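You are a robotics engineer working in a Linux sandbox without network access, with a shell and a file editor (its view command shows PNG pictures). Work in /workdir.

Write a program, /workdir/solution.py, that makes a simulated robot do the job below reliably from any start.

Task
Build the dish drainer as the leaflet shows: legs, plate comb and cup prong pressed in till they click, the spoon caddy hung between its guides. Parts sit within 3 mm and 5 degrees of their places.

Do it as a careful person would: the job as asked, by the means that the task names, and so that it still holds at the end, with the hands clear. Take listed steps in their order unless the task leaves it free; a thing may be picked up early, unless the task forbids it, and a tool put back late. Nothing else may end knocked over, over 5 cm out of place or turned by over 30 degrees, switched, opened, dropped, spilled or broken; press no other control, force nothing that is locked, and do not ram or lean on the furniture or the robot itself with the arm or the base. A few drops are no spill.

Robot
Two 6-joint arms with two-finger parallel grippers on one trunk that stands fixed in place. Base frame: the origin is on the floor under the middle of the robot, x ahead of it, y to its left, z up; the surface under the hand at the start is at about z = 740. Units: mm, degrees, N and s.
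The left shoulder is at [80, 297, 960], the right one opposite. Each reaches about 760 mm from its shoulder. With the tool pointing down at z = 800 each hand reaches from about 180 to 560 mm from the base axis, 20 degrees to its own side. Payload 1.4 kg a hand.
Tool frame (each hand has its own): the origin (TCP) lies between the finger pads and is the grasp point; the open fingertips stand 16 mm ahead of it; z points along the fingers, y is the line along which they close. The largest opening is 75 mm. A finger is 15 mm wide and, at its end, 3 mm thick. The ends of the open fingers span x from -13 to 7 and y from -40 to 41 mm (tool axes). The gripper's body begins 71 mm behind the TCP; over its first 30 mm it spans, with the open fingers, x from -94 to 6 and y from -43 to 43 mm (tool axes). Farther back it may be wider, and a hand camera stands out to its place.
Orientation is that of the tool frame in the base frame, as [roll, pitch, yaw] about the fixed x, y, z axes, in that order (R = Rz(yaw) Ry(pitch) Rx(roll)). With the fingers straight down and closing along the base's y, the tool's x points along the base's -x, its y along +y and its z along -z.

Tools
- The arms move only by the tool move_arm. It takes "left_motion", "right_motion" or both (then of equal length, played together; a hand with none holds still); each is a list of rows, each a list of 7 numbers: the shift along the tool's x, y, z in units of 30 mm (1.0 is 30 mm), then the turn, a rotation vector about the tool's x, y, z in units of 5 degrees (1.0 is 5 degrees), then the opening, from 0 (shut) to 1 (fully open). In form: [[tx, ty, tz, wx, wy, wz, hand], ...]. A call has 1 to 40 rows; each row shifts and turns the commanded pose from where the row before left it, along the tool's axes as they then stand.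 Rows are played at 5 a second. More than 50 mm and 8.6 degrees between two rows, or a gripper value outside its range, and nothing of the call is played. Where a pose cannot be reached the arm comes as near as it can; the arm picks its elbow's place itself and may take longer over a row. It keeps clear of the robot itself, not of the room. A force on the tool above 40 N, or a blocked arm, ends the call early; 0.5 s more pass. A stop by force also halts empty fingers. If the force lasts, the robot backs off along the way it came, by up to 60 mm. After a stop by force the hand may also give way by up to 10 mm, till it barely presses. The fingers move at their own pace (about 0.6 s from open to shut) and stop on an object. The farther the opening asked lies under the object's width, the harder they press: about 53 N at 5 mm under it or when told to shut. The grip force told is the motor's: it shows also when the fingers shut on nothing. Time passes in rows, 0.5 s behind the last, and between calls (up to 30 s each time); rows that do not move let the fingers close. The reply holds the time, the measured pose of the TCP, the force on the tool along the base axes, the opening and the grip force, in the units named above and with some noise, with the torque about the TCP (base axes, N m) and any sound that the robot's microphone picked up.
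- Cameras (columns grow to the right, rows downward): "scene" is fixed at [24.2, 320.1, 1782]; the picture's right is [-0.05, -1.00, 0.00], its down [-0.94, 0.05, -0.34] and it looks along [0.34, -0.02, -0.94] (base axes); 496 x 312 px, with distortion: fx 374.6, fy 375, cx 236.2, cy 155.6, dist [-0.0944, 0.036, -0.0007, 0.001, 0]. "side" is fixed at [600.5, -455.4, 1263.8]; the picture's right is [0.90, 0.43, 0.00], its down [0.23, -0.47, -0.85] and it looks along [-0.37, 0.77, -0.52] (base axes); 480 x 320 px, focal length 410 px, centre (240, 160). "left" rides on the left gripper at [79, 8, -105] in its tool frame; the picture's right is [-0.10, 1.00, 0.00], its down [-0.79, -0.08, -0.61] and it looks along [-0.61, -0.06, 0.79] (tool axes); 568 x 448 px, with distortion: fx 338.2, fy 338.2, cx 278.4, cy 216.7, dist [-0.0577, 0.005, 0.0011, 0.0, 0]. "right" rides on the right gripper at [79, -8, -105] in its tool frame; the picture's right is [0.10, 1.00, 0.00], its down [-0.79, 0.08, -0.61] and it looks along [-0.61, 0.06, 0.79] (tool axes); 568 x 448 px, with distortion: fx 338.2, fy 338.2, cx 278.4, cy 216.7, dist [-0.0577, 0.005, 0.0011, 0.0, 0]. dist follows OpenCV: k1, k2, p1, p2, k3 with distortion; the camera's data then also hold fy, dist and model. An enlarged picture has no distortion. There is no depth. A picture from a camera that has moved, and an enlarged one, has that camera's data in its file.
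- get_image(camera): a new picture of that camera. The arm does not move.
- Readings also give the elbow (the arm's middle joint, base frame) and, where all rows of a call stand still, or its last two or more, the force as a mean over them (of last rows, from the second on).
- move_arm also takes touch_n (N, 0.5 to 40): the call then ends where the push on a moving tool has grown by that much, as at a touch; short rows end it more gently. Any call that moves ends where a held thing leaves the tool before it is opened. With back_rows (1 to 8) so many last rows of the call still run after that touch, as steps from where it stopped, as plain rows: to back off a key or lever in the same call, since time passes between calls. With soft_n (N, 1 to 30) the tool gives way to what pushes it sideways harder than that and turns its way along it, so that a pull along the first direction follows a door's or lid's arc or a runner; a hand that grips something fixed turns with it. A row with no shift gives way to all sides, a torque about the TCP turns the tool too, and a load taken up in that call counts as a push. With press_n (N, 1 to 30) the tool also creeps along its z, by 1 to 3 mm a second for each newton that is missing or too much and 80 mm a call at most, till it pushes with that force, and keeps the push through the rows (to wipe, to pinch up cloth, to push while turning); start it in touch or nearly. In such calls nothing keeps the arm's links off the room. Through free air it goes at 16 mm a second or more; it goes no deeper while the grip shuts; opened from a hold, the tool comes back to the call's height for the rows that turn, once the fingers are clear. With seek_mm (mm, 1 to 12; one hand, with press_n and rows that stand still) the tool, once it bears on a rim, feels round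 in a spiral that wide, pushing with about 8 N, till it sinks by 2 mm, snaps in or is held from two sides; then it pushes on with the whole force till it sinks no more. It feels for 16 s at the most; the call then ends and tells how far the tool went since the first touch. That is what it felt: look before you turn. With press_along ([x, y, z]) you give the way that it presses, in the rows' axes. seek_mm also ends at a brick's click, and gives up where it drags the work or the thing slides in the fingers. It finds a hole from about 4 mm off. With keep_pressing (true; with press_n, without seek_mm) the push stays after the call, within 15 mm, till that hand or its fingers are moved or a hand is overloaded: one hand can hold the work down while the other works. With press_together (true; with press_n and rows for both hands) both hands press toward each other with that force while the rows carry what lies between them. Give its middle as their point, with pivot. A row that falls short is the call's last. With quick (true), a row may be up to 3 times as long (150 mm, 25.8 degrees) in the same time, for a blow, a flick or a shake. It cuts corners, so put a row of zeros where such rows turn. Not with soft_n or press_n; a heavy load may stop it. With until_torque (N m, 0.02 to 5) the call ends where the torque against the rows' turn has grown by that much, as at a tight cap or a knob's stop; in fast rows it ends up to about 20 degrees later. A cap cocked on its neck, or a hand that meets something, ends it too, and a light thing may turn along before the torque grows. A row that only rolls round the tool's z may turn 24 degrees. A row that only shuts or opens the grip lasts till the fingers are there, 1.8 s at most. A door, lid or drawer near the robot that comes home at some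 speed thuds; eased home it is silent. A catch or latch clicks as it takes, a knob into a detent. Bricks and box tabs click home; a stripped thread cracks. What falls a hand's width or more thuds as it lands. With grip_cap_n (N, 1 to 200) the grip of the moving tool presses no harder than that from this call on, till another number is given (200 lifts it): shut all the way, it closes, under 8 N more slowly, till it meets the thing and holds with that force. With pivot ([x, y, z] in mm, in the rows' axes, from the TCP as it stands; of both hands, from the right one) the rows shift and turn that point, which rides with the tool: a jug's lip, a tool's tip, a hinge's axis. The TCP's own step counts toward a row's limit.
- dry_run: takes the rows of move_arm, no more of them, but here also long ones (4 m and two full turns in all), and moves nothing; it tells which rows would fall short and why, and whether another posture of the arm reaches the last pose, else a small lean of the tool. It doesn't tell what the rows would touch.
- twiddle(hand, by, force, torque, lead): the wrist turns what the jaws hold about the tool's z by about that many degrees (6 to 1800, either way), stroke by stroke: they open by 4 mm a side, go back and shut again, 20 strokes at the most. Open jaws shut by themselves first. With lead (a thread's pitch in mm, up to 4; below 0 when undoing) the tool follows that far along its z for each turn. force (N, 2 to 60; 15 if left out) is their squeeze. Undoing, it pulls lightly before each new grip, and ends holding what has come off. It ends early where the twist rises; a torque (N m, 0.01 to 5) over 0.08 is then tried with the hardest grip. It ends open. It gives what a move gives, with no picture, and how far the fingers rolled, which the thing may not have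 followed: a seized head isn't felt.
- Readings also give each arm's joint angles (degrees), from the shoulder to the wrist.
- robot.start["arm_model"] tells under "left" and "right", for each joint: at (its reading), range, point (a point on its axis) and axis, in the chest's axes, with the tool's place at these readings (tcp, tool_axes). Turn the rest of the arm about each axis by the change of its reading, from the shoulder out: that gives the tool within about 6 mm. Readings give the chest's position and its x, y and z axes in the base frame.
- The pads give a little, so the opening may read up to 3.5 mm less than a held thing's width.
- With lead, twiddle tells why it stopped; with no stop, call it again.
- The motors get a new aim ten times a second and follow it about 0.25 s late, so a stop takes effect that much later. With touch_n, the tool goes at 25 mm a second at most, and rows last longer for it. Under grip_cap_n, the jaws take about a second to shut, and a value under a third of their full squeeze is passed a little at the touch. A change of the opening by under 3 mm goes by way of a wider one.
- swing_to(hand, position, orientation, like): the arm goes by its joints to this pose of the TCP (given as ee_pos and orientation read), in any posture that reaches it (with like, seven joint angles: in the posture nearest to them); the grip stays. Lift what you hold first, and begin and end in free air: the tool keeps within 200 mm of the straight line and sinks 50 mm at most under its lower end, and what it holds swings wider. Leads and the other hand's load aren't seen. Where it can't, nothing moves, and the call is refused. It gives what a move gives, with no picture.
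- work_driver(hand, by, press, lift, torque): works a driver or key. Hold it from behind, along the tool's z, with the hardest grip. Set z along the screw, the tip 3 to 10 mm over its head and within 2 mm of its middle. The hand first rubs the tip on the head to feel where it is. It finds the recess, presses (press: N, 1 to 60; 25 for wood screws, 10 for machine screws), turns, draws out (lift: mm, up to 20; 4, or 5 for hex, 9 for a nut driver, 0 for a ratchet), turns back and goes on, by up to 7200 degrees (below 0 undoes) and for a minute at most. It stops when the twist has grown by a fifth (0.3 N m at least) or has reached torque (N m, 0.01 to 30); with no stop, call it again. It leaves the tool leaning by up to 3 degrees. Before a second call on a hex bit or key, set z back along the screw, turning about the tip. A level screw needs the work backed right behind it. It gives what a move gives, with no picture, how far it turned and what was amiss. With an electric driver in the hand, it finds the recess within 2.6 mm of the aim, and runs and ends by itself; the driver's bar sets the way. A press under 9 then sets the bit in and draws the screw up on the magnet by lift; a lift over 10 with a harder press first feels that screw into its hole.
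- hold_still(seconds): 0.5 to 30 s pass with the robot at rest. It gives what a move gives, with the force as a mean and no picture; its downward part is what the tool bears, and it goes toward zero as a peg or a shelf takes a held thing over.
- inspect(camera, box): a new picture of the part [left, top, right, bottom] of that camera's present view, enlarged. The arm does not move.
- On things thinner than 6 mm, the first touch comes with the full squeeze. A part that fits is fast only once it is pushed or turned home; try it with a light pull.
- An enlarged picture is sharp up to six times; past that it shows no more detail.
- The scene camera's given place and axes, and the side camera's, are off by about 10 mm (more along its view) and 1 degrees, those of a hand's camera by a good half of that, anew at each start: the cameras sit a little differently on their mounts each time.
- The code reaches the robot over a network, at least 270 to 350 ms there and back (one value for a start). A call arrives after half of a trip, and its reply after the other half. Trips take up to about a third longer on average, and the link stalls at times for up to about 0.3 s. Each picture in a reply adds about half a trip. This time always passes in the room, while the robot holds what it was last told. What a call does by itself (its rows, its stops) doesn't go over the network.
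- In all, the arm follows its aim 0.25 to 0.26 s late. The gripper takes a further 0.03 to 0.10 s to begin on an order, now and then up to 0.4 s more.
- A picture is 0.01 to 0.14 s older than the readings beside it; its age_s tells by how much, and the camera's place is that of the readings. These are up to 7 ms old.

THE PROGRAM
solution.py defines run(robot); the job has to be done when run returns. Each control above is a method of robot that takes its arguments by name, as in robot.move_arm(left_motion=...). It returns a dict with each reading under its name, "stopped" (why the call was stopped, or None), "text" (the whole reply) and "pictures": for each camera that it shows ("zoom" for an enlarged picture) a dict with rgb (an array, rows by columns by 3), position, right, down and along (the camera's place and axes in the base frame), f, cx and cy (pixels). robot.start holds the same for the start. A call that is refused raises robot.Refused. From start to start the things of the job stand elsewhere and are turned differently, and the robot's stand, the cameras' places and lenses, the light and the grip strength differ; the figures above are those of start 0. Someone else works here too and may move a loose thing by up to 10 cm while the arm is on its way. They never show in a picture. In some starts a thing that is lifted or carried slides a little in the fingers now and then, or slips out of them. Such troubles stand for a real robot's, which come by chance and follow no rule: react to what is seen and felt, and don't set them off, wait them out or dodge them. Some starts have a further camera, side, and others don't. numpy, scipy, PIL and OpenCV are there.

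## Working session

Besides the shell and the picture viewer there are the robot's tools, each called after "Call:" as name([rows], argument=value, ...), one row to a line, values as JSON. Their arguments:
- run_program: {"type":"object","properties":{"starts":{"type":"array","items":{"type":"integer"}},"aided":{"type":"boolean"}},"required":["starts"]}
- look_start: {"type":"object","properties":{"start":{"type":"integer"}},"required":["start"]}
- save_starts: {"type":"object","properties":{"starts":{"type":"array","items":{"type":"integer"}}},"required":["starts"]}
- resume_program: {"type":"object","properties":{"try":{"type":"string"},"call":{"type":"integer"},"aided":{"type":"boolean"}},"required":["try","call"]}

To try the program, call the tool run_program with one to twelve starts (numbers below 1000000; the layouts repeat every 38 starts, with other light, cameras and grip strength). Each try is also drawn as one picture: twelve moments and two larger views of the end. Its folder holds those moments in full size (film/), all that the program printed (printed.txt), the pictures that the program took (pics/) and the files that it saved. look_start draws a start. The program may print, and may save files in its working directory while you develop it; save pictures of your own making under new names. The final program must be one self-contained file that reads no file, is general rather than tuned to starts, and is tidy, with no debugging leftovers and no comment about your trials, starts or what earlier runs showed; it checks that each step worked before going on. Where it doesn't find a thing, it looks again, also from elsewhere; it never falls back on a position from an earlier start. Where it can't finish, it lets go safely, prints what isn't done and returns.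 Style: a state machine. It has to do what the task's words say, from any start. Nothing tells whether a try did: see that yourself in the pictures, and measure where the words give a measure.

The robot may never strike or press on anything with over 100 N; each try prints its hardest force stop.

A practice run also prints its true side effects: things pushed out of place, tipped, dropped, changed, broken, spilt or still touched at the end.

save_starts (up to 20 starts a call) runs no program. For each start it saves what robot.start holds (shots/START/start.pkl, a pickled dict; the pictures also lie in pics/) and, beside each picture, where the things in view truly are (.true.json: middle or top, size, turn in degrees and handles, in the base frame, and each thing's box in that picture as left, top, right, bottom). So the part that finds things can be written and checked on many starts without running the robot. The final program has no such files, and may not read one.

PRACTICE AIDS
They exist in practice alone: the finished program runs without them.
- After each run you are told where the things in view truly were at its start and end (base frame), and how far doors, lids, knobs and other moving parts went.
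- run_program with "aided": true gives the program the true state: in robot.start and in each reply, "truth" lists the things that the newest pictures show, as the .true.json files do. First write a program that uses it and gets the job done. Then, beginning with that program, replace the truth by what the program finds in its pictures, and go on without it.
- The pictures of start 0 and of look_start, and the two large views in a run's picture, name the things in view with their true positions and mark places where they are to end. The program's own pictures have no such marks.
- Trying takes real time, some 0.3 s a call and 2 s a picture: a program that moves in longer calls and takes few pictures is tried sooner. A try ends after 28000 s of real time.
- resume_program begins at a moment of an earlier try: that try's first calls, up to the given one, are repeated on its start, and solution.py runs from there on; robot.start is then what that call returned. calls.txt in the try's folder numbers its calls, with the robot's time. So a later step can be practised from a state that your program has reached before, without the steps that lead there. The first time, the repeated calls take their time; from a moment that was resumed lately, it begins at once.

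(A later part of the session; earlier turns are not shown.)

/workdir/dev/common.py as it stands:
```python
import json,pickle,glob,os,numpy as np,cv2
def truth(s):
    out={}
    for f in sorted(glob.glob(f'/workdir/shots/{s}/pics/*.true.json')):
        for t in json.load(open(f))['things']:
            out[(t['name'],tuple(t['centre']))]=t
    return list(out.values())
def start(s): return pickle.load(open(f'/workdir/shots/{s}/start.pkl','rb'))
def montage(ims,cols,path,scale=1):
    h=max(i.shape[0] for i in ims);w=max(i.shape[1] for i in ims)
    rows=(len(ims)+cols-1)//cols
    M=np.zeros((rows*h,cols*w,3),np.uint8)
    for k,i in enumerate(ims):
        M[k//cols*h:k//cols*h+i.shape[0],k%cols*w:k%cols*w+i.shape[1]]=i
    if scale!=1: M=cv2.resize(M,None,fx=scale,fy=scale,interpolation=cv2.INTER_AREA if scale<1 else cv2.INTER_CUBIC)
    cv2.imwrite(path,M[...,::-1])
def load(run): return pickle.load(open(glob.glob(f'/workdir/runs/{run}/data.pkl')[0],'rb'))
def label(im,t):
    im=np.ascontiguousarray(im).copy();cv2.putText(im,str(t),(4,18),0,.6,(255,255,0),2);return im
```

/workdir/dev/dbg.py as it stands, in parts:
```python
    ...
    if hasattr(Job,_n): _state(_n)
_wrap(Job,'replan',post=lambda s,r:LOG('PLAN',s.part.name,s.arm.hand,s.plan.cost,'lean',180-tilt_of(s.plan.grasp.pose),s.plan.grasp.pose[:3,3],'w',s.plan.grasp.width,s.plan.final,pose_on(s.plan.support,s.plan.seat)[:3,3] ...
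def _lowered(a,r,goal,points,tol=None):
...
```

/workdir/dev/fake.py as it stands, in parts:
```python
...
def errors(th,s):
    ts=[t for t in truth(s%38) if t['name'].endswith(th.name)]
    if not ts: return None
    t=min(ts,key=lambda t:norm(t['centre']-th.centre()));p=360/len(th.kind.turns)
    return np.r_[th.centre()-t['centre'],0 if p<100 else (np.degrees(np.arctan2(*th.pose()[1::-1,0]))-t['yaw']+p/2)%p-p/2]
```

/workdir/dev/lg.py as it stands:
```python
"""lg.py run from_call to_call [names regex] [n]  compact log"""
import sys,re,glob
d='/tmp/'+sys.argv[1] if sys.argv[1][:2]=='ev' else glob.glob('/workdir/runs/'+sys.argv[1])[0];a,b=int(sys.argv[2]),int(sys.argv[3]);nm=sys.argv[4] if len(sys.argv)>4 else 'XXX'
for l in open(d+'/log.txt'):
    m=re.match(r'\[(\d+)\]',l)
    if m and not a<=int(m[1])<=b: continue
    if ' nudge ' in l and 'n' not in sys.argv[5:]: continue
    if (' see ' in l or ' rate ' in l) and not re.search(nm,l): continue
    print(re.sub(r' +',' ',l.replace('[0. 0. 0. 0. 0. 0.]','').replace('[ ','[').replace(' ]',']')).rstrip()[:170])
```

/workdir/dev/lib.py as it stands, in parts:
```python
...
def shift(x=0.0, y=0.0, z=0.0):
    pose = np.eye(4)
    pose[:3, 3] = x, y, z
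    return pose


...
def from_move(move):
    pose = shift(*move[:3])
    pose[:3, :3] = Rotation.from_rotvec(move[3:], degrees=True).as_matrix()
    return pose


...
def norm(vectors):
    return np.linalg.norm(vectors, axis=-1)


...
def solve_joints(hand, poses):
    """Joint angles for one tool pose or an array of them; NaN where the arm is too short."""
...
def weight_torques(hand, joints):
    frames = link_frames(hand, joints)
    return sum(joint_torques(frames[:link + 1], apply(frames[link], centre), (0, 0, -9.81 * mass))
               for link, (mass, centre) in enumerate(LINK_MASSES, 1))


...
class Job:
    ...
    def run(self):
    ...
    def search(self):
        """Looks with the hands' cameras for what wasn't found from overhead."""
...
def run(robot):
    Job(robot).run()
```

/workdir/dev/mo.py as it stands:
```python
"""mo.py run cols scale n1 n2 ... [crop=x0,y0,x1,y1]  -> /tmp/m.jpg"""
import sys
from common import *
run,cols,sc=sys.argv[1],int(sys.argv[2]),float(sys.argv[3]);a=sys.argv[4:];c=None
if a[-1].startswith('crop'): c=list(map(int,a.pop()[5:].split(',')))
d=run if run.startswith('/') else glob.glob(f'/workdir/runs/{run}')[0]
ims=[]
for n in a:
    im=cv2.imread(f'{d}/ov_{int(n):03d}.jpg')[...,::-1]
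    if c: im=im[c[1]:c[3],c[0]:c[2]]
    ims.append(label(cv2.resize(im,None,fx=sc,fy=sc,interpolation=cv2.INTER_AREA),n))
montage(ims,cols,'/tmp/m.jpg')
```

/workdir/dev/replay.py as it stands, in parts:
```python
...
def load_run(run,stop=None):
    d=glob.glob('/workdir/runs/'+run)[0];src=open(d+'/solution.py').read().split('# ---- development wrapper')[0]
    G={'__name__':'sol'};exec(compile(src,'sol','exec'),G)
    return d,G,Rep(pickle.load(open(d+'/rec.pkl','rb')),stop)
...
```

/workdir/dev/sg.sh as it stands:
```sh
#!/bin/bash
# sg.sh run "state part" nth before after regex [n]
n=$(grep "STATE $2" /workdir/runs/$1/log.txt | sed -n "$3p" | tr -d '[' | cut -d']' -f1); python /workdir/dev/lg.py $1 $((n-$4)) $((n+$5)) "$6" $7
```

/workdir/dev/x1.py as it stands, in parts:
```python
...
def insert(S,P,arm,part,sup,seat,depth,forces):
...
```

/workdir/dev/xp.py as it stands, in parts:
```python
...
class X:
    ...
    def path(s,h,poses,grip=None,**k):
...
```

Call:
run_program(starts=[55,60,62,63,64,65,66,67], aided=true)

```text
start 55: the program ran to its end; ended at 810 s after 781 calls; force stops 0; side effects: none; picture: runs/020_start55/film.png
truly, at the start (base frame, mm): drainer drip pan middle [367.0, 231.0, 751.0], turned -174.0 degrees; drainer basket middle [391.0, 596.0, 772.0], turned 128.0 degrees; spoon caddy middle [335.0, -133.0, 782.0], turned -93.0 degrees; drainer leg middle [309.0, 18.0, 784.0], turned 87.0 degrees; drainer leg middle [306.0, -42.0, 784.0], turned 87.0 degrees; drainer leg middle [369.0, 15.0, 784.0], turned 87.0 degrees; drainer leg middle [366.0, -45.0, 784.0], turned 87.0 degrees; plate comb middle [457.0, -25.0, 771.0], turned -93.0 degrees; cup prong middle [466.0, -160.0, 787.0], turned 166.0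 degrees; yellow parts tray middle [385.0, -66.0, 750.0], turned -93.0 degrees; drainer leaflet middle [666.0, 325.0, 873.0], turned -89.0 degrees
truly, at the end (base frame, mm): drainer drip pan middle [369.0, 232.0, 751.0], turned -174.0 degrees; drainer basket middle [369.0, 232.0, 844.0], turned 6.0 degrees; spoon caddy middle [442.0, 128.0, 835.0], turned 6.0 degrees; drainer leg middle [476.0, 313.0, 787.0], turned 148.0 degrees; drainer leg middle [248.0, 289.0, 787.0], turned -174.0 degrees; drainer leg middle [491.0, 174.0, 787.0], turned 112.0 degrees; drainer leg middle [262.0, 150.0, 787.0], turned 171.0 degrees; plate comb middle [320.0, 226.0, 844.0], turned 6.0 degrees; cup prong middle [444.0, 240.0, 861.0], turned -157.0 degrees
grip: the leg has slipped out
The dish drainer is built.
 leg:l{drop grip z96}! leg:l(0)*12 leg:l(1)*12 leg:l(1)*15 leg:l(1)*12 bas:l(1) com:l{drop grip z10}(0)*4*8 pro:l(7)(6)*15 cad:l(14)(0) | wall 729 cpu 46

start 60: the program ran to its end; ended at 206 s after 125 calls; force stops 0; side effects: none; picture: runs/020_start60/film.png
truly, at the start (base frame, mm): drainer drip pan middle [371.0, 229.0, 751.0], turned 168.0 degrees; drainer basket middle [367.0, 570.0, 772.0], turned 157.0 degrees; spoon caddy middle [375.0, -227.0, 782.0], turned -36.0 degrees; drainer leg middle [314.0, -101.0, 784.0], turned 95.0 degrees; drainer leg middle [319.0, -160.0, 784.0], turned 95.0 degrees; drainer leg middle [374.0, -96.0, 784.0], turned 95.0 degrees; drainer leg middle [379.0, -155.0, 784.0], turned 95.0 degrees; plate comb middle [466.0, -123.0, 771.0], turned -85.0 degrees; cup prong middle [483.0, -224.0, 787.0], turned -121.0 degrees; yellow parts tray middle [401.0, -174.0, 750.0], turned -85.0 degrees
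truly, at the end (base frame, mm): drainer drip pan middle [371.0, 229.0, 751.0], turned 168.0 degrees; drainer basket middle [367.0, 570.0, 772.0], turned 157.0 degrees; spoon caddy middle [375.0, -227.0, 782.0], turned -36.0 degrees; drainer leg middle [423.0, -96.0, 754.0], turned 25.0 degrees; drainer leg middle [319.0, -160.0, 784.0], turned 95.0 degrees; drainer leg middle [374.0, -96.0, 784.0], turned 94.0 degrees; drainer leg middle [379.0, -155.0, 784.0], turned 95.0 degrees; plate comb middle [466.0, -123.0, 771.0], turned -85.0 degrees; cup prong middle [483.0, -224.0, 787.0], turned -121.0 degrees
carry: the leg has slipped out
choose: no way to take the leg to its place
choose: no way to take the leg to its place
choose: no way to take the leg to its place
choose: no way to take the leg to its place
choose: no way to take the leg to its place
choose: no way to take the leg to its place
choose: no way to take the leg to its place
choose: no way to take the leg to its place
choose: no way to take the leg to its place
choose: no way to take the leg to its place
choose: no way to take the leg to its place
Not fitted: leg, leg, leg, leg, basket, comb, prong, caddy
 leg:l{drop carry z131}!!!!!!!!!!!! | wall 213 cpu 84

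start 62: the program ran to its end; ended at 328 s after 292 calls; force stops 0; side effects: none; picture: runs/020_start62/film.png
truly, at the start (base frame, mm): drainer drip pan middle [510.0, 93.0, 751.0], turned -1.0 degrees; drainer basket middle [512.0, 410.0, 772.0], turned 114.0 degrees; spoon caddy middle [519.0, -292.0, 782.0], turned 101.0 degrees; drainer leg middle [481.0, -155.0, 784.0], turned 91.0 degrees; drainer leg middle [483.0, -215.0, 784.0], turned 91.0 degrees; drainer leg middle [541.0, -153.0, 784.0], turned 91.0 degrees; drainer leg middle [543.0, -213.0, 784.0], turned 91.0 degrees; plate comb middle [632.0, -186.0, 771.0], turned -89.0 degrees; cup prong middle [635.0, -306.0, 787.0], turned 91.0 degrees; yellow parts tray middle [563.0, -233.0, 750.0], turned -89.0 degrees
truly, at the end (base frame, mm): drainer drip pan middle [514.0, 96.0, 751.0], turned -3.0 degrees; drainer basket middle [512.0, 410.0, 772.0], turned 114.0 degrees; spoon caddy middle [518.0, -292.0, 782.0], turned 101.0 degrees; drainer leg middle [632.0, 160.0, 787.0], turned 117.0 degrees; drainer leg middle [482.0, -215.0, 784.0], turned 92.0 degrees; drainer leg middle [625.0, 20.0, 787.0], turned 105.0 degrees; drainer leg middle [542.0, -213.0, 784.0], turned 92.0 degrees; plate comb middle [631.0, -186.0, 771.0], turned -88.0 degrees; cup prong middle [635.0, -306.0, 787.0], turned 92.0 degrees; drainer leaflet middle [797.0, 159.0, 873.0], turned -90.0 degrees; yellow parts tray middle [563.0, -233.0, 750.0], turned -88.0 degrees
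approach: the right arm cannot get there
survey: the right arm cannot get there
survey: the right arm cannot get there
survey: the right arm cannot get there
survey: the right arm cannot get there
survey: the right arm cannot get there
survey: the right arm cannot get there
survey: the right arm cannot get there
survey: the right arm cannot get there
survey: the right arm cannot get there
survey: the right arm cannot get there
survey: the right arm cannot get there
finish: the right arm cannot get there
finish: the right arm cannot get there
finish: the right arm cannot get there
finish: the right arm cannot get there
finish: the right arm cannot get there
finish: the right arm cannot get there
finish: the right arm cannot get there
finish: the right arm cannot get there
Not fitted: leg, leg, basket, comb, prong, caddy
 leg:l(2)*12 leg:r(1)(-0) leg:r!!!!!!!!!!!!!!! | wall 259 cpu 25

start 63: the program ran to its end; ended at 951 s after 871 calls; force stops 0; side effects: none; picture: runs/020_start63/film.png
truly, at the start (base frame, mm): drainer drip pan middle [521.0, 324.0, 751.0], turned 74.0 degrees; drainer basket middle [501.0, 631.0, 772.0], turned -7.0 degrees; spoon caddy middle [468.0, -175.0, 782.0], turned -24.0 degrees; drainer leg middle [447.0, -22.0, 784.0], turned 91.0 degrees; drainer leg middle [449.0, -82.0, 784.0], turned 91.0 degrees; drainer leg middle [507.0, -20.0, 784.0], turned 91.0 degrees; drainer leg middle [509.0, -80.0, 784.0], turned 91.0 degrees; plate comb middle [598.0, -54.0, 771.0], turned -89.0 degrees; cup prong middle [600.0, -174.0, 787.0], turned 91.0 degrees; yellow parts tray middle [529.0, -100.0, 750.0], turned -89.0 degrees
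truly, at the end (base frame, mm): drainer drip pan middle [524.0, 324.0, 751.0], turned 74.0 degrees; drainer basket middle [524.0, 325.0, 844.0], turned -106.0 degrees; spoon caddy middle [401.0, 298.0, 835.0], turned -106.0 degrees; drainer leg middle [623.0, 416.0, 787.0], turned 149.0 degrees; drainer leg middle [488.0, 454.0, 787.0], turned 149.0 degrees; drainer leg middle [560.0, 194.0, 787.0], turned 105.0 degrees; drainer leg middle [425.0, 233.0, 787.0], turned 119.0 degrees; plate comb middle [537.0, 373.0, 844.0], turned -106.0 degrees; cup prong middle [503.0, 253.0, 860.0], turned 151.0 degrees
The dish drainer is built.
 leg:l{drop grip z7}(1)*8 leg:l(2)*12 leg:l(1)*12 leg:l(1)*12 bas:l(1) com:l{drop grip z5}(-0)*4*8 pro:r_ pro:l(5)*15 cad:r_ cad:l(15)(1) | wall 846 cpu 55

start 64: the program ran to its end; ended at 641 s after 620 calls; force stops 0; side effects: drainer prong is still touched; picture: runs/020_start64/film.png
truly, at the start (base frame, mm): drainer drip pan middle [408.0, 247.0, 751.0], turned 74.0 degrees; drainer basket middle [450.0, 616.0, 772.0], turned -42.0 degrees; spoon caddy middle [405.0, -222.0, 782.0], turned -89.0 degrees; drainer leg middle [368.0, -72.0, 784.0], turned 91.0 degrees; drainer leg middle [369.0, -132.0, 784.0], turned 91.0 degrees; drainer leg middle [428.0, -71.0, 784.0], turned 91.0 degrees; drainer leg middle [429.0, -131.0, 784.0], turned 91.0 degrees; plate comb middle [521.0, -85.0, 771.0], turned -72.0 degrees; cup prong middle [509.0, -209.0, 787.0], turned 163.0 degrees; yellow parts tray middle [449.0, -151.0, 750.0], turned -89.0 degrees; drainer leaflet middle [699.0, 219.0, 873.0], turned -89.0 degrees
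truly, at the end (base frame, mm): drainer drip pan middle [400.0, 227.0, 751.0], turned 74.0 degrees; drainer basket middle [400.0, 228.0, 844.0], turned -106.0 degrees; spoon caddy middle [405.0, -222.0, 782.0], turned -89.0 degrees; drainer leg middle [499.0, 319.0, 787.0], turned 149.0 degrees; drainer leg middle [436.0, 97.0, 787.0], turned 118.0 degrees; drainer leg middle [364.0, 357.0, 787.0], turned 149.0 degrees; drainer leg middle [301.0, 136.0, 787.0], turned 134.0 degrees; plate comb middle [414.0, 276.0, 844.0], turned 74.0 degrees; cup prong middle [385.0, 168.0, 909.0], turned 162.0 degrees; drainer leaflet middle [699.0, 219.0, 873.0], turned -89.0 degrees; yellow parts tray middle [449.0, -151.0, 750.0], turned -89.0 degrees
grip: the prong is not in the hand as it should be
seat: the prong is not in the hand as it should be
carry: the prong is not in the hand as it should be
Traceback (most recent call last):
  File "solution.py", line 1949, in run
    try: _run(_REC)
         ~~~~^^^^^^
  File "solution.py", line 1860, in run
    Job(robot).run()
    ~~~~~~~~~~~~~~^^
  File "solution.py", line 1481, in run
    state = state()
  File "solution.py", line 1920, in g
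    r=f(s,*a,**k)
  File "solution.py", line 1715, in lay_down
    self.replan([spot for spot in spots if spot[0]] or spots)     # within a rim, nothing rolls away
    ~~~~~~~~~~~^^^^^^^^^^^^^^^^^^^^^^^^^^^^^^^^^^^^^^^^^^^^^^
  File "solution.py", line 1921, in g
    if post: post(s,r,*a,**k)
             ~~~~^^^^^^^^^^^^
TypeError: <lambda>() takes 2 positional arguments but 3 were given

 leg:l(0)*12 leg:l(1)*12 leg:l(1)*12 leg:r(2)*12 bas:l(2) com:l(1)*4*8 pro:r{drop grip z43}!!! | wall 559 cpu 40

start 65: the program ran to its end; ended at 1440 s after 1367 calls; force stops 0; side effects: none; picture: runs/020_start65/film.png
truly, at the start (base frame, mm): drainer drip pan middle [538.0, 300.0, 751.0], turned 168.0 degrees; drainer basket middle [548.0, 655.0, 772.0], turned -114.0 degrees; spoon caddy middle [519.0, -202.0, 782.0], turned -71.0 degrees; drainer leg middle [438.0, -71.0, 784.0], turned 109.0 degrees; drainer leg middle [457.0, -128.0, 784.0], turned 109.0 degrees; drainer leg middle [495.0, -52.0, 784.0], turned 109.0 degrees; drainer leg middle [514.0, -109.0, 784.0], turned 109.0 degrees; plate comb middle [603.0, -68.0, 771.0], turned -72.0 degrees; cup prong middle [630.0, -170.0, 787.0], turned 109.0 degrees
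truly, at the end (base frame, mm): drainer drip pan middle [554.0, 301.0, 751.0], turned 169.0 degrees; drainer basket middle [554.0, 302.0, 844.0], turned 169.0 degrees; spoon caddy middle [478.0, 96.0, 778.0], turned 60.0 degrees; drainer leg middle [680.0, 347.0, 787.0], turned 153.0 degrees; drainer leg middle [653.0, 210.0, 787.0], turned 154.0 degrees; drainer leg middle [455.0, 392.0, 787.0], turned 153.0 degrees; drainer leg middle [427.0, 255.0, 787.0], turned 138.0 degrees; plate comb middle [603.0, 292.0, 844.0], turned -12.0 degrees; cup prong middle [480.0, 316.0, 860.0], turned -171.0 degrees
truly, parts that move: cake box right front ear turns from 90 (shut) to 0 (open) degrees: -0 at the start, -0 to -0 on the way, -0 at the end; cake box right side turns from 90 (shut) to 0 (open) degrees: -0 at the start, -0 to -0 on the way, -0 at the end
approach: the basket is not where it was
Not fitted: caddy
 leg:l(1)*8 leg:l(2)*8 leg:l(1)*12 leg:l(0)*8 bas:l! bas:l(1) com:r_ com:l(9)(0)*4*8 pro:r_ pro:l(5)*12 cad:r_ cad:l_ cad:l_ cad:l_ cad:l_ cad:l_ cad:l_ cad:l_ cad:l_ cad:l_ cad:l_ cad:l_ | wall 1198 cpu 92

start 66: the program ran to its end; ended at 2114 s after 1283 calls; force stops 0; side effects: none; picture: runs/020_start66/film.png
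truly, at the start (base frame, mm): drainer drip pan middle [412.0, 170.0, 751.0], turned 78.0 degrees; drainer basket middle [632.0, 499.0, 772.0], turned -77.0 degrees; spoon caddy middle [460.0, -258.0, 782.0], turned -83.0 degrees; drainer leg middle [407.0, -114.0, 784.0], turned 97.0 degrees; drainer leg middle [415.0, -173.0, 784.0], turned 97.0 degrees; drainer leg middle [467.0, -106.0, 784.0], turned 97.0 degrees; drainer leg middle [475.0, -166.0, 784.0], turned 97.0 degrees; plate comb middle [561.0, -130.0, 771.0], turned -83.0 degrees; cup prong middle [576.0, -249.0, 787.0], turned 97.0 degrees; yellow parts tray middle [497.0, -183.0, 750.0], turned -83.0 degrees
truly, at the end (base frame, mm): drainer drip pan middle [415.0, 171.0, 751.0], turned 77.0 degrees; drainer basket middle [411.0, 176.0, 857.0], turned -101.0 degrees; spoon caddy middle [460.0, -258.0, 782.0], turned -83.0 degrees; drainer leg middle [509.0, 267.0, 787.0], turned 148.0 degrees; drainer leg middle [457.0, 43.0, 787.0], turned 123.0 degrees; drainer leg middle [373.0, 299.0, 787.0], turned 107.0 degrees; drainer leg middle [320.0, 75.0, 787.0], turned 137.0 degrees; plate comb middle [560.0, -129.0, 771.0], turned -83.0 degrees; cup prong middle [576.0, -248.0, 787.0], turned 97.0 degrees
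grip: the leg has slipped out
carry: the pan is not where it was
seat: the pan is not where it was
seat: the pan is not where it was
carry: the pan is not where it was
carry: the basket has slipped out
search: not found: basket
search: not found: basket
search: not found: basket
search: not found: basket
search: not found: basket
search: not found: basket
search: not found: basket
search: not found: basket
search: not found: basket
search: not found: basket
search: not found: basket
Not fitted: basket, comb, prong, caddy
 leg:l{drop grip z91}! leg:l(15)(3)*12 leg:l!!!!(2)*8 leg:r(1)*12 leg:r(2)*12 bas:l{drop carry z158}!!!!!!!!!!!! | wall 2216 cpu 707

start 67: the program ran to its end; ended at 900 s after 819 calls; force stops 0; side effects: none; picture: runs/020_start67/film.png
truly, at the start (base frame, mm): drainer drip pan middle [459.0, 144.0, 751.0], turned 167.0 degrees; drainer basket middle [491.0, 529.0, 772.0], turned 40.0 degrees; spoon caddy middle [473.0, -225.0, 782.0], turned -90.0 degrees; drainer leg middle [438.0, -76.0, 784.0], turned 90.0 degrees; drainer leg middle [438.0, -136.0, 784.0], turned 90.0 degrees; drainer leg middle [498.0, -75.0, 784.0], turned 90.0 degrees; drainer leg middle [498.0, -135.0, 784.0], turned 90.0 degrees; plate comb middle [591.0, -95.0, 771.0], turned 71.0 degrees; cup prong middle [576.0, -235.0, 787.0], turned 35.0 degrees; yellow parts tray middle [518.0, -155.0, 750.0], turned -90.0 degrees
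truly, at the end (base frame, mm): drainer drip pan middle [459.0, 142.0, 751.0], turned 166.0 degrees; drainer basket middle [458.0, 142.0, 844.0], turned -14.0 degrees; spoon caddy middle [472.0, -225.0, 782.0], turned -90.0 degrees; drainer leg middle [587.0, 182.0, 787.0], turned -126.0 degrees; drainer leg middle [553.0, 46.0, 787.0], turned 106.0 degrees; drainer leg middle [364.0, 238.0, 787.0], turned 91.0 degrees; drainer leg middle [330.0, 102.0, 787.0], turned 121.0 degrees; plate comb middle [410.0, 154.0, 844.0], turned 166.0 degrees; cup prong middle [532.0, 125.0, 861.0], turned 114.0 degrees; yellow parts tray middle [518.0, -155.0, 750.0], turned -90.0 degrees; drainer leaflet middle [783.0, 186.0, 873.0], turned -87.0 degrees
grip: the leg has slipped out
approach: the right arm cannot get there
survey: the right arm cannot get there
survey: the right arm cannot get there
survey: the right arm cannot get there
survey: the right arm cannot get there
survey: the right arm cannot get there
survey: the right arm cannot get there
survey: the right arm cannot get there
survey: the right arm cannot get there
survey: the right arm cannot get there
survey: the right arm cannot get there
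survey: the right arm cannot get there
finish: the right arm cannot get there
finish: the right arm cannot get there
finish: the right arm cannot get there
finish: the right arm cannot get there
finish: the right arm cannot get there
finish: the right arm cannot get there
finish: the right arm cannot get there
finish: the right arm cannot get there
Not fitted: caddy
 leg:l{drop grip z42}! leg:l(0)*8 leg:l(13)(1)*12 leg:l(1)*12 leg:r(2)*12 bas:l{drop grip z9}(-0) com:r(0)*4*8 pro:r(5)(1) cad:r!!!!!!!!!!!!!!! | wall 794 cpu 53
```

```bash
cd /workdir/dev; sed -i "s/_wrap(Job,'replan',post=lambda s,r:/_wrap(Job,'replan',post=lambda s,r,*a:/" dbg.py; ./sg.sh 020_start62 "press leg" 2 2 24 XX | cut -c1-230; grep -m3 DRY ../runs/020_start62/log.txt
```

```text
[131] lower False None miss [-4.8 -3.3 -5.] max 5.78 rot [-0.7 1.4 -0.] F [0.8 -0.4 3.2] h 1.02
[132] STATE press leg t=271
[133] push 4 miss [-1.2 -0.1 -1.] F [-3.9 -1.1 2.8]
[134] push 8 miss [-2.4 -1.3 -1.6] F [0.5 0.4 9.6]
[135] EXTRA {'stopped': 'stopped in row 4 (right hand): the arm was blocked; the commanded pose is now the measured one', 'heard': 'snap'}
[135] SETBACK stopped in row 4 (right hand): the arm was blocked; the commanded pose is now the measured one
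[136] EXTRA {'stopped': 'stopped in row 7 (right hand): the arm was blocked; the commanded pose is now the measured one'}
[136] SETBACK stopped in row 7 (right hand): the arm was blocked; the commanded pose is now the measured one
[137] EXTRA {'stopped': 'stopped in row 7 (right hand): the arm was blocked; the commanded pose is now the measured one'}
[137] SETBACK stopped in row 7 (right hand): the arm was blocked; the commanded pose is now the measured one
[138] EXTRA {'stopped': 'stopped in row 7 (right hand): the arm was blocked; the commanded pose is now the measured one'}
[138] SETBACK stopped in row 7 (right hand): the arm was blocked; the commanded pose is now the measured one
[139] EXTRA {'stopped': 'stopped in row 7 (right hand): the arm was blocked; the commanded pose is now the measured one'}
[139] SETBACK stopped in row 7 (right hand): the arm was blocked; the commanded pose is now the measured one
[139] STATE pull leg t=290
[140] push 0 miss [-3.8 -1.1 0.2] F [-3.8 -1.4 -0.7] snap
[154] lower False None miss [5.8 0.3 -3.9] max 5.85 rot [0.7 -1.8 -0.1] F [2.5 1.4 1.8] h -0.07
[154] STATE release leg t=310
[154] height -0.07
[155] push 1 miss [0.9 0. 0.3] F [-1.4 -1.3 1.4] snap
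[156] width 29.5 [-0.4 -0.4 0.7]
[159] DRY right hand would fall short: row 2 (row 2: the arm is stretched; short by 5.0 mm and 2.0 degrees; another posture of the arm reaches the last pose)
[161] DRY right hand would fall short: row 3 (row 3: the arm can't take that pose from this posture; short by 6.0 mm and 2.0 degrees; another posture of the arm reaches the last pose)
[162] DRY right hand would fall short: row 3 (row 3: the arm can't take that pose from this posture; short by 6.0 mm and 2.0 degrees; another posture of the arm reaches the last pose)
```

```bash
cd /workdir/dev; python lg.py 020_start65 0 2000 XX | grep "PLAN caddy" | head -8; ./sg.sh 020_start66 "carry leg" 2 6 40 'pan' | grep -v "STATE\|PLAN" | head -40
```

```text
[440] PLAN caddy right 10.36 lean 10.0 [0. -4. 65.] w 55 False [390. 20.9 740.]
[455] PLAN caddy right 10.34 lean 8.46 [0.1 -2. 65.2] w 55 False [390. 20.9 740.]
[470] PLAN caddy left 1.98 lean 18.0 [0. -4. 65.] w 55 True [525.6 427.3 796.6]
[483] PLAN caddy left 9.47 lean 15.44 [0.1 -4.6 64.6] w 55 False [483.6 98. 740.]
[501] PLAN caddy left 1.41 lean 18.0 [0. -4. 65.] w 55 True [526.4 426.7 795.8]
[515] PLAN caddy left 9.44 lean 17.29 [-0.1 -3.7 63.7] w 55 False [498.6 83. 740.]
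[534] PLAN caddy left 1.41 lean 18.0 [0. -4. 65.] w 55 True [526.6 426.7 795.7]
[547] PLAN caddy left 9.43 lean 15.42 [-0.1 -2.4 62.7] w 55 False [408.6 128. 740.]
[137] lower True 1.2 miss [-0.1 0.4 -0.2] max 0.4 rot [0.2 0.1 -0.] F [0.3 0.8 1.7] h
[138] width 17.6 [0.4 0.1 1.8]
[142] see left pan NO 0.27/433 -0.14/439 T [-7. 5. 0.]
[142] SETBACK the pan is not where it was
[148] see scene pan ok 0.54/463 0.56/470 [0.9 -0. -0. 0. 0. -0.] T [-7. 4.6 -0.1]
[153] see left pan ?? 0.32/419 0.15/434 T [-7. 4.5 -0.1]
[155] see left pan NO 0.25/457 0.17/458 T [-7. 4.5 -0.1]
[155] SETBACK the pan is not where it was
[161] see scene pan ok 0.54/466 0.64/470 [-1.6 -1.5 0.2 -0. 0. 0.1] T [-5.9 2.5 -0.1]
[166] see left pan ?? 0.32/419 0.22/428 T [-5.8 2.5 -0.1]
[168] see left pan NO 0.21/456 0.24/457 T [-5.8 2.5 -0.1]
[168] SETBACK the pan is not where it was
[174] see scene pan ok 0.55/468 0.57/469 [-0.4 0.2 0.3 -0. 0. 0.1] T [-6.4 1.8 0.2]
[179] see left pan NO 0.26/425 0.37/433 T [-6.4 1.8 0.2]
[179] SETBACK the pan is not where it was
```

```bash
cd /workdir/dev; cat > /tmp/a.py <<'E'
import sys,re;sys.path.insert(0,'/workdir/dev')
from replay import *
np.set_printoptions(precision=1,suppress=True,linewidth=200)
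d,G,R=load_run('020_start62',161);J=G['Job'](R);t=G['Arm'].take
def take(a,r):
    t(a,r)
    if R.i>128 and R.i not in range(143,152): print(R.i,a.joints,'lag',a.lag,a.force,a.read_pose[:3,3])
G['Arm'].take=take
try: J.run()
except End: pass
print(np.array(R.log[158][1]['right_motion'])[:4].round(2).tolist())
E
OPENBLAS_NUM_THREADS=1 python /tmp/a.py
```

```text
129 [30.  65.7 54.3 11.4 -0.1 -1.5] lag [-0.1  1.6  0.5 -1.  -0.  -0.2] [-3.6 -2.8  3.3] [626.9  25.5 805.8]
130 [30.  65.8 54.4 10.9 -0.1 -1.5] lag [-0.1  1.8  0.5 -0.8 -0.  -0.2] [-5.4 -2.3  2.8] [627.9  26.3 805.7]
131 [30.  65.9 54.5 10.2  0.  -1.6] lag [-0.1  1.9  0.6 -0.6 -0.1 -0.2] [ 0.8 -0.4  3.2] [629.3  27.1 806.1]
133 [29.9 66.4 53.1 11.8  0.4 -1.9] lag [ 0.   2.   0.6  3.4  0.3 -0.2] [-3.9 -1.1  2.8] [628.9  26.6 805.1]
134 [29.9 67.  52.1 12.7  0.4 -2. ] lag [-0.   3.6  2.7  5.5  0.3 -0.1] [0.5 0.4 9.6] [628.6  26.9 803. ]
135 [29.9 66.5 53.  11.5  0.4 -1.8] lag [0. 0. 0. 0. 0. 0.] [-0.5 -1.8  1.9] [629.8  27.3 805.6]
136 [29.9 66.7 53.  10.9  0.3 -1.5] lag [0. 0. 0. 0. 0. 0.] [-2.5 -1.9  1.3] [631.1  28.6 805.4]
137 [29.8 66.3 54.1  9.8  0.7 -1.7] lag [0. 0. 0. 0. 0. 0.] [-5.  -3.6  0.9] [631.   28.2 805.2]
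138 [29.9 66.2 55.1  7.6  0.6 -1.6] lag [0. 0. 0. 0. 0. 0.] [-3.7 -2.2  2.1] [633.2  30.2 805.3]
139 [29.8 66.5 55.1  6.7  0.7 -1.7] lag [0. 0. 0. 0. 0. 0.] [-3.8 -2.1  2.9] [635.6  30.2 804.6]
140 [29.9 67.3 51.7 12.1  0.7 -1.7] lag [ 0.1 -0.7  1.1 -0.1 -0.1 -0.4] [-3.8 -1.4 -0.7] [631.6  28.9 805.2]
142 [29.9 67.3 51.5 12.3  0.7 -1.8] lag [ 0.1 -1.   1.1  0.  -0.1 -0.3] [-1.  -0.4 -0.3] [631.2  29.3 805.6]
152 [29.9 67.1 50.4 15.8  0.7 -1.8] lag [ 0.  -1.9  1.6 -1.7 -0.  -0.3] [ 2.2  1.  -1.3] [625.7  26.2 806.2]
153 [29.9 67.3 50.1 16.   0.7 -1.8] lag [ 0.  -1.8  2.  -2.3 -0.  -0.3] [3.2 1.7 1.4] [625.8  26.1 805.7]
154 [29.9 67.2 50.3 15.8  0.7 -1.8] lag [ 0.  -1.6  1.9 -2.4 -0.  -0.3] [2.5 1.4 1.8] [625.7  26.5 805.6]
155 [30.  67.7 49.1 17.3  0.7 -1.6] lag [ 0.  -0.1  1.3 -0.6  0.  -0.2] [-1.4 -1.3  1.4] [624.4  26.4 804.5]
156 [30.  67.7 49.1 18.9  0.7 -1.5] lag [-0.  -0.1  1.2 -2.2 -0.  -0.3] [-0.4 -0.4  0.7] [619.1  23.6 799.8]
157 [30.  69.  24.  44.2  0.7 -1.5] lag [ 0.1 -5.1  9.9 -7.4 -0.  -0. ] [-4.  -2.8 -1. ] [618.6  22.9 895.7]
approach: the right arm cannot get there
160 [29.7 64.6 13.2 64.6  0.8 -1.4] lag [  0.1 -13.2  22.  -14.6  -0.   -0.2] [ 1.4 -0.1 -0.4] [577.9  -2.5 966.2]
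survey: the right arm cannot get there
[[0.04, -0.0, 0.03, -0.0, 0.17, 0.01, 0.56], [0.14, -0.16, -0.05, 0.04, 0.34, 0.05, 0.56], [0.17, -0.58, -0.32, 0.16, 0.17, 0.14, 0.56], [0.32, -0.71, -0.44, 0.2, 0.22, 0.19, 0.56]]
```

```bash
cd /workdir/dev; python lg.py 020_start66 20 200 'left pan' | grep "see\|STATE se\|DROP" | cut -c1-110 | head -40; python mo.py 020_start66 2 0.6 142 168
```

```text
[25] see left pan ok 0.41/446 0.42/446 [-8.1 3.2 5.5 0.6 -0.4 0.5] T [-3.4 1.6 -0.]
[27] see left pan ok 0.42/401 0.46/401 [-2. 0.5 2.1 -0. 0.2 -0.2] T [-3.5 1.6 -0.]
[52] DROP leg [403.1 -109.3 869.6]
[65] STATE search leg t=157
[79] see left pan ok 0.34/146 0.76/142 [3.3 4.1 -0.2 0.1 -0.1 0.1] T [-5.5 4.8 -0.2]
[79] STATE seat leg t=195
[81] see left pan ok 0.63/171 0.62/171 [-0.1 -0.6 1. -0.1 0.1 0.1] T [-5.4 5.3 -0.2]
[83] see left pan ok 0.59/163 0.59/162 [0. 1. -0.2 0.1 -0. -0.1] T [-5.8 5.2 -0.2]
[87] see left pan ok 0.59/99 0.61/100 [-0.1 0.6 0.1 0.1 0. -0.1] T [-6. 5.2 -0.1]
[94] see left pan ok 0.54/147 0.55/147 [0.2 -0.1 0.5 -0. 0.1 -0.2] T [-6.8 4.6 -0.1]
[97] see left pan ok 0.58/161 0.56/161 [0.1 -0.2 0.3 -0. 0. -0.] T [-6.7 4.7 -0.1]
[102] see left pan ok 0.60/102 0.60/102 [1. 0.5 -0.2 0.1 -0.1 0.] T [-6.7 4.9 -0.1]
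[119] see left pan ok 0.54/142 0.55/142 [0.7 -1.6 0.7 -0.1 0.1 -0.5] T [-7.2 5.6 -0.1]
[126] see left pan ok 0.71/131 0.71/131 [-0.1 -0.4 0. -0. 0. -0.1] T [-7. 5.7 -0.]
[142] see left pan NO 0.27/433 -0.14/439 T [-7. 5. 0.]
[151] STATE search leg t=302
[153] see left pan ?? 0.32/419 0.15/434 T [-7. 4.5 -0.1]
[153] STATE seat leg t=310
[155] see left pan NO 0.25/457 0.17/458 T [-7. 4.5 -0.1]
[164] STATE search leg t=320
[166] see left pan ?? 0.32/419 0.22/428 T [-5.8 2.5 -0.1]
[166] STATE seat leg t=327
[168] see left pan NO 0.21/456 0.24/457 T [-5.8 2.5 -0.1]
[177] STATE search leg t=337
[179] see left pan NO 0.26/425 0.37/433 T [-6.4 1.8 0.2]
[188] STATE search leg t=351
[190] see left pan ok 0.46/430 0.45/429 [0.2 0.1 1.3 0.1 0.3 0.] T [-6.7 1.8 0.5]
[190] STATE seat leg t=359
[192] see left pan ok 0.50/458 0.50/460 [0.2 -0.2 0.2 0. 0. -0.] T [-6.8 1.7 0.5]
[194] see left pan ok 0.46/449 0.46/451 [0.1 -0.2 0.2 -0. 0. -0.] T [-6.9 1.7 0.5]
[197] see left pan ok 0.43/132 0.43/132 [-0.1 0.3 -0. 0. 0. 0.] T [-6.9 1.7 0.5]
```

View /tmp/m.jpg

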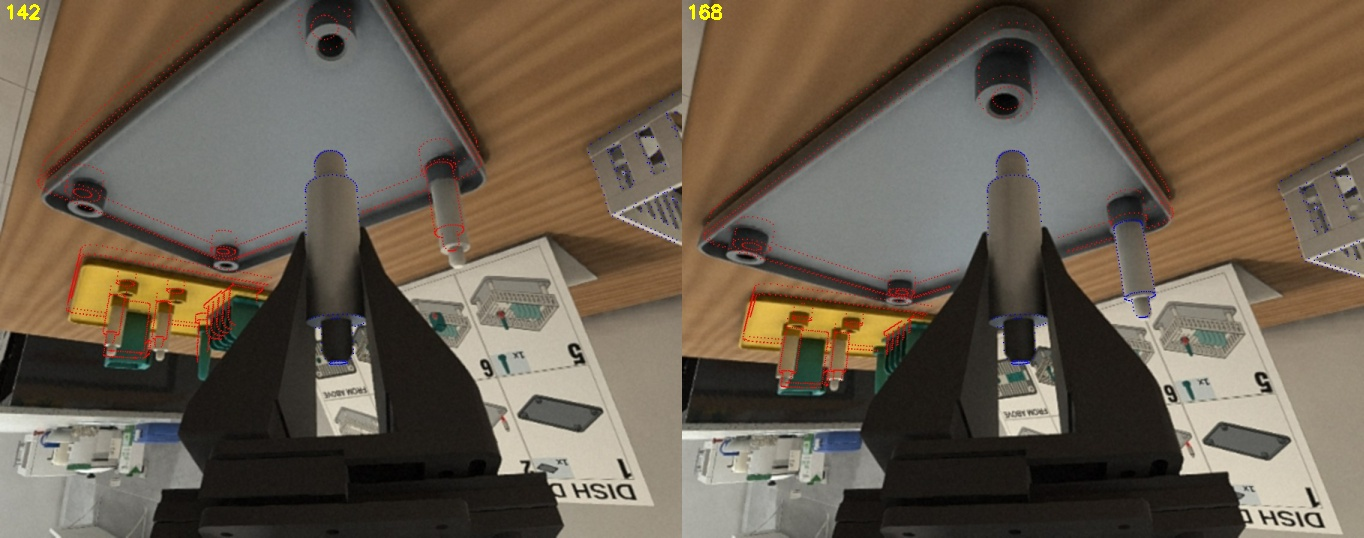

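```bash
cd /workdir/dev; python lg.py 020_start66 52 142 'left (tray|basket)|left leg\*' | grep -v "lower\|STATE\|FIND" | cut -c1-120; cat > /tmp/a.py <<'E'
import sys,re;sys.path.insert(0,'/workdir/dev')
from replay import *
np.set_printoptions(precision=2,suppress=True,linewidth=220)
d,G,R=load_run('020_start66',195);J=G['Job'](R);t=G['Scene'].observe_all
def oa(S,c,*a):
    r=t(S,c,*a);a=S.arms[0]
    if c.name=='left' and R.i in (27,31,48,71,79,97,119,126,130,142,155,194): print(R.i,a.joints.round(),'load',a.causes[1][1:5],'off',a.errors[3:9],'sag',a.errors[10:14],'wob',a.errors[-6:][1:4])
    return r
G['Scene'].observe_all=oa
try: J.run()
except End: pass
E
OPENBLAS_NUM_THREADS=1 python /tmp/a.py | grep "^[0-9]"
```

```text
[52] DROP leg [403.1 -109.3 869.6]
[53] SETBACK the leg has slipped out
[54] width 12.0 [0.3 0.1 -0.7]
[65] PLAN leg left 0.52 lean 25.0 [0. 0. 46.] w 19 True [502.2 269.2 747.8]
[67] see left tray ok 0.60/280 0.60/280 [0.6 -1.6 -0.1 -0.1 -0. 0.] T [-3.6 3. 0.2]
[69] see left tray ok 0.61/295 0.60/295 [0.6 -1.4 -0.3 -0.2 -0. -0.1] T [-4. 1.8 0.2]
[71] see left tray ok 0.60/293 0.55/306 [0.1 0.4 -0. -0. -0. 0.] T [-3.9 1.7 0.2]
[75] width 17.6 [-0.6 0.9 0.2]
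[77] see left leg* ok 0.59/72 0.60/71 [-1. -1.4 0.2 -0.1 0.7 0.] T [-2.3 1. 1.3]
[77] see left tray ok 0.53/246 0.54/248 [0.6 -0.4 0.8 0.1 -0.1 -0.] T [-4.2 1.7 0.2]
[77] PLAN leg left 0.11 lean 25.57 [0.3 0.4 46.3] w 18 True [502.4 269.1 747.8]
[79] see left leg* ok 0.55/72 0.56/73 [-0. -0.2 0.1 0. -0.2 -0.] T [-8.5 10.2 4.3]
[79] see left basket ok 0.21/758 0.45/700 [-11.9 -4. 4.4 0.3 0.5 0.3] T [-5.8 6.5 0.4]
[81] see left leg* ok 0.62/72 0.62/72 [0. -0.1 0.1 -0. -0.1 -0.] T [-6.4 5.8 5.]
[81] see left basket ok 0.52/660 0.55/657 [-1.2 0.5 2.1 0.2 0.1 0.1] T [-5.6 5.8 0.5]
[83] see left leg* ok 0.61/72 0.61/72 T [-8.5 4.5 1.2]
[83] see left basket ok 0.55/575 0.57/575 [0.4 -1.1 -0.9 -0.1 -0. -0.1] T [-6. 5.7 0.4]
[87] see left leg* ok 0.65/62 0.64/62 T [-8.4 4.4 1.4]
[94] see left leg* ok 0.64/73 0.62/72 T [-7.9 4.5 2.6]
[94] see left basket ok 0.55/467 0.55/467 [-0.1 0.1 0.9 0.1 0. 0.] T [-6.1 5.6 0.4]
[97] see left leg* ok 0.62/72 0.60/73 T [-7. 5.4 1.8]
[97] see left basket ok 0.57/574 0.57/574 [-0.9 -0.1 0.7 0.1 0. 0.1] T [-6.3 5.8 0.4]
[102] see left leg* ok 0.62/62 0.61/62 T [-7.6 6.4 0.9]
[119] see left leg* ok 0.69/60 0.71/60 T [-7.3 6.4 1.3]
[119] see left basket ok 0.58/404 0.58/404 [-1.5 -0.5 0.3 0. 0.1 0.2] T [-6.5 6.2 0.4]
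[120] push 4 miss [0.7 -0.3 -2.8] F [-2.4 -0.2 3.5]
[121] push 8 miss [-0.1 -0. -3.3] F [-1.2 0.2 7.9]
[122] EXTRA {'heard': 'snap'}
[122] push 12 miss [-1. -0.2 -3.4] F [0.4 -0.7 12.4] snap
[122] height 1.26
[123] push 1 miss [0.5 0.6 0.8] F [-0.7 0.4 1.8] snap
[124] width 29.5 [0. -0.1 0.1]
[126] see left basket ok 0.54/742 0.55/740 [0.5 1.4 1.6 0.2 0. -0.1] T [-6.1 6.5 0.3]
[126] PLAN leg left 1.72 lean 30.0 [0. 0. 46.] w 19 True [365.7 304.6 748.3]
[128] see left tray ok 0.71/221 0.71/221 [-0.4 -1.8 -0.5 -0.2 0. -0.] T [-4.5 1.8 -0.]
[130] see left tray ok 0.62/264 0.61/267 [0.3 -0.9 0.2 -0.1 -0.1 -0.1] T [-5. 2.2 -0.]
[132] see left tray ok 0.58/244 0.57/246 [0.2 -1. -0.3 -0.1 0. -0.1] T [-5.2 2.3 -0.]
[138] width 17.6 [0.4 0.1 1.8]
[140] see left leg* ok 0.67/71 0.67/71 [0.1 -0.3 0.5 0.9 -0.3 0.] T [-4.1 3. 0.1]
[140] see left tray ok 0.67/228 0.67/228 [-0.2 0.1 0.3 -0. -0. 0.1] T [-5.4 2.5 -0.]
[140] PLAN leg left 1.0 lean 29.42 [0.6 0.5 44.4] w 18 True [365.8 303.8 748.4]
[142] see left leg* ok 0.60/70 0.61/68 [0. -0. 0. -0.1 -0. -0.] T [-3.4 5.8 11.]
[142] see left tray ?? 0.32/166 0.30/167 T
[142] see left basket ok 0.15/145 0.44/122 [2.1 8.6 10.5 1.2 -0. 0.8] T [-4.7 4.7 0.5]
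[142] SETBACK the pan is not where it was
27 [-20.  22.  84.  74.   1.  47.] load [ 8.52  5.43  0.31 -0.01] off [-0.31 -0.16 -0.24 -0.2  -1.35  2.94] sag [0.05 0.09 0.59 0.5 ] wob [ 0.07  0.04 -0.05]Traceback (most recent call last):
  File "/tmp/a.py", line 10, in <module>
    try: J.run()
         ~~~~~^^
  File "sol", line 1481, in run
  File "sol", line 1601, in grip
  File "sol", line 1793, in check_hold
  File "sol", line 1780, in look
  File "sol", line 1022, in view
  File "sol", line 1004, in picture
  File "/workdir/dev/replay.py", line 15, in g
    assert n==name,(s.i,n,name)
           ^^^^^^^
AssertionError: (53, 'move_arm', 'get_image')
```

```bash
cd /workdir/dev; cat > bg.py <<'E'
"""bg.py RUNGLOB : large things that didn't fit at first in hand views"""
import re,glob,sys,numpy as np
for f in sorted(glob.glob('/workdir/runs/'+sys.argv[1]+'/log.txt')):
    st='';n=0
    for l in open(f):
        if 'STATE' in l: st=' '.join(l.split()[2:4])
        m=re.search(r'see (left|right) (pan|tray|basket) (\S+) ([-\d.]+)/(\d+) (.*?)\[(.*?)\]',l)
        if m and 'calib' not in st:
            v=np.array(m[7].split(),float)
            if int(m[5])>140 and (float(m[4])<.33 or np.linalg.norm(v[3:5])>.7):
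                n+=1
                if n<5: print(f.split('/')[3],l.split()[0],st,*m.groups()[:6],v)
E
python bg.py '0[12][80]*'
```

```text
010_start11 [6]  right tray ok 0.70 324  [ 2.1 -9.4 -5.5 -2.  -0.2 -1.4]
010_start11 [6]  right pan ok 0.56 355  [-0.3 -2.   1.9  0.5  0.5  0.1]
010_start11 [10]  right pan ok 0.46 185 0.63/183  [ 3.2  3.2  1.3  1.8 -0.3  0.1]
010_start11 [15]  left basket ok 0.65 1369  [ 2.2  4.2 -7.3  1.4 -0.3  0.3]
018_start50 [119] approach leg right pan ok 0.47 177 0.50/180  [-10.1  -3.5  -6.9  -0.4   1.    0.4]
018_start50 [284] carry comb right basket ok 0.56 207 0.55/207  [-0.4  0.8  0.8  0.1 -0.7 -0.1]
018_start51 [258] release basket left basket ok 0.63 814 0.63/814  [ 3.6  1.5  0.  -0.2 -0.7 -0.4]
018_start53 [414] seat caddy left basket ok 0.22 202 0.64/179  [-1.1  2.  -0.3  0.   0.1  0.4]
018_start54 [328] approach prong right tray ok 0.72 153 0.75/152  [-3.  -5.8 -0.2 -0.7  0.3  0.2]
018_start55 [630] seat leg left tray NO 0.15 168 0.23/168  [0. 0. 0. 0. 0. 0.]
018_start55 [630] seat leg left pan NO -0.21 381 -0.06/380  [0. 0. 0. 0. 0. 0.]
018_start55 [630] seat leg left basket NO 0.02 144 0.02/196  [0. 0. 0. 0. 0. 0.]
018_start55 [650] seat leg left tray NO -0.37 272 -0.56/265  [0. 0. 0. 0. 0. 0.]
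018_start59 [30] approach leg left tray ?? 0.32 271 0.40/271  [0. 0. 0. 0. 0. 0.]
018_start59 [400] seat caddy left basket NO 0.28 272 0.26/306  [0. 0. 0. 0. 0. 0.]
018_start61 [348] seat prong right basket ok 0.19 301 0.63/301  [-1.8  0.6  0.2 -0.   0.  -0.2]
020_start55 [42] approach leg left tray ok 0.60 299 0.67/289  [ 2.5  1.1  2.1  0.1 -0.7  0.2]
020_start55 [80] carry leg left pan ok 0.30 256 0.75/256  [-0.9  3.6 -2.   0.4  0.4 -0. ]
020_start55 [241] approach basket left basket ok 0.29 909 0.58/924  [ 4.   0.6  0.3 -0.1 -0.3 -0.3]
020_start62 [158] release leg right pan NO -0.05 149 0.07/178  [0. 0. 0. 0. 0. 0.]
020_start62 [158] release leg right basket NO 0.26 142 0.28/142  [0. 0. 0. 0. 0. 0.]
020_start65 [218] approach basket left basket NO 0.10 725 0.11/747  [0. 0. 0. 0. 0. 0.]
020_start65 [420] seat prong left basket ok 0.31 921 0.63/944  [ 1.6 -0.4 -1.4  0.1 -0.2  0.1]
020_start66 [79] carry leg left basket ok 0.21 758 0.45/700  [-11.9  -4.    4.4   0.3   0.5   0.3]
020_start66 [142] carry leg left tray ?? 0.32 166 0.30/167  [0. 0. 0. 0. 0. 0.]
020_start66 [142] carry leg left pan NO 0.27 433 -0.14/439  [0. 0. 0. 0. 0. 0.]
020_start66 [142] carry leg left basket ok 0.15 145 0.44/122  [ 2.1  8.6 10.5  1.2 -0.   0.8]
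```

```bash
cd /workdir/dev; cat > /tmp/a.py <<'E'
import sys,pickle;sys.path.insert(0,'/workdir/dev')
from lib import *
np.set_printoptions(precision=2,suppress=True,linewidth=220)
r=pickle.load(open('/workdir/runs/020_start66/rec.pkl','rb'))
def P(rep):
    p=shift(*rep['left_ee_pos']);p[:3,:3]=Rotation.from_euler('xyz',rep['left_orientation'],degrees=True).as_matrix();return p
c=P(r['start'])
for i,(n,k,rep) in enumerate(r['log'][:200]):
    if n=='move_arm' and 'left_motion' in k:
        for w in k['left_motion']: c=c@from_move(np.r_[np.array(w[:3])*30,np.array(w[3:6])*5])
        q=solve_joints('left',P(rep))
        if r['log'][i+1][0]!='move_arm' and not 80<i<125 and i<156: print(i+2,q.round(),solve_joints('left',c)-q,weight_torques('left',q)[1:5])
E
python /tmp/a.py
```

```text
3 [ 81. -10. 113.  67.   0.   1.] [ 0.39 -0.55  0.47 -0.17 -0.34  0.24] [ 4.2   5.67  0.52 -0.  ]
23 [21. 35. 62. 61. -0.  1.] [-0.33  0.74 -0.36 -0.25  0.12  0.01] [10.73  5.92  0.82  0.  ]
25 [-21.  19.  84.  75.  -0. -50.] [-0.38 -0.77  0.51  0.11  0.1  -0.48] [8.23 5.43 0.28 0.  ]
27 [-20.  22.  84.  74.   1.  47.] [ 0.22  0.4   0.46 -0.4   0.19  0.5 ] [ 8.52  5.43  0.27 -0.01]
29 [-48.  42.  61.  50.   1.  -3.] [-0.18  0.5  -0.18 -0.13  0.05 -0.22] [11.77  6.09  0.93 -0.01]
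42 [-50.  51.  53.  50.  -1.  -1.] [-0.19  0.62  0.03 -0.36  0.04 -0.14] [12.59  6.09  0.93  0.01]
44 [-50.  53.  61.  40.  -2.  -1.] [-0.04  0.56  0.57 -0.33 -0.21 -0.16] [12.73  6.05  0.93  0.01]
46 [-50.  54.  65.  34.  -2.  -1.] [-0.06  0.47  0.22 -0.05 -0.05 -0.22] [12.79  5.94  0.92  0.01]
57 [ 80. -10. 113.  67.   0.   1.] [ 0.61 -0.49  0.43 -0.18 -0.16  0.35] [ 4.19  5.67  0.52 -0.  ]
67 [-51.  50.  54.  50.   5. -16.] [-0.28  0.48 -0.02 -0.4   0.14 -0.19] [12.55  6.07  0.92 -0.04]
69 [-51.  52.  61.  41.   5. -16.] [-0.05  0.64  0.49 -0.35 -0.12 -0.24] [12.69  6.03  0.91 -0.04]
71 [-51.  55.  65.  35.   5. -16.] [ 0.01  0.67  0.05  0.13 -0.2  -0.17] [12.79  5.93  0.91 -0.04]
77 [-51.  51.  55.  49.   5. -16.] [-0.02 -1.25 -0.33  0.2  -0.04 -0.09] [12.59  6.06  0.9  -0.04]
79 [ -5.  28.  92.  32.   3. -11.] [ 0.14  0.55  0.35 -0.07 -0.21  0.09] [ 9.91  5.96  0.95 -0.03]
81 [ -4.  31.  99.  24.   4. -10.] [ 0.1   0.49  0.57 -0.42  0.22  0.13] [10.03  5.65  0.92 -0.03]
128 [-44.  56.  44.  48.  -4.   3.] [-0.15  0.28  0.25 -0.1  -0.08  0.5 ] [13.14  6.18  1.05  0.03]
130 [-44.  57.  55.  38.  -5.   3.] [-0.18  0.53  0.5  -0.37 -0.2   0.39] [13.2   6.17  1.03  0.04]
132 [-44.  59.  58.  32.  -5.   3.] [-0.07  0.53  0.87 -0.75 -0.19  0.05] [13.29  6.1   1.03  0.04]
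140 [-44.  56.  47.  46.  -5.   3.] [-0.02 -1.16  0.19 -0.12 -0.14  0.04] [13.13  6.18  1.04  0.04]
142 [  6.   3. 127.  30. -22.  42.] [ 0.16 -0.68  0.37 -0.32 -0.29  0.06] [5.94 5.45 0.74 0.18]
145 [ 31.  -2. 111.  51. -22.  42.] [ 0.25 -0.32  0.25 -0.33 -0.3  -0.17] [5.58 5.9  0.75 0.18]
153 [  6.   2. 127.  30. -22.  42.] [ 0.1   0.48  0.68 -0.82 -0.24  0.19] [5.81 5.56 0.79 0.18]
155 [  6.   8. 133.  19. -22.  42.] [ 0.2   0.45  0.49 -0.57 -0.55  0.51] [6.16 5.03 0.78 0.18]
```

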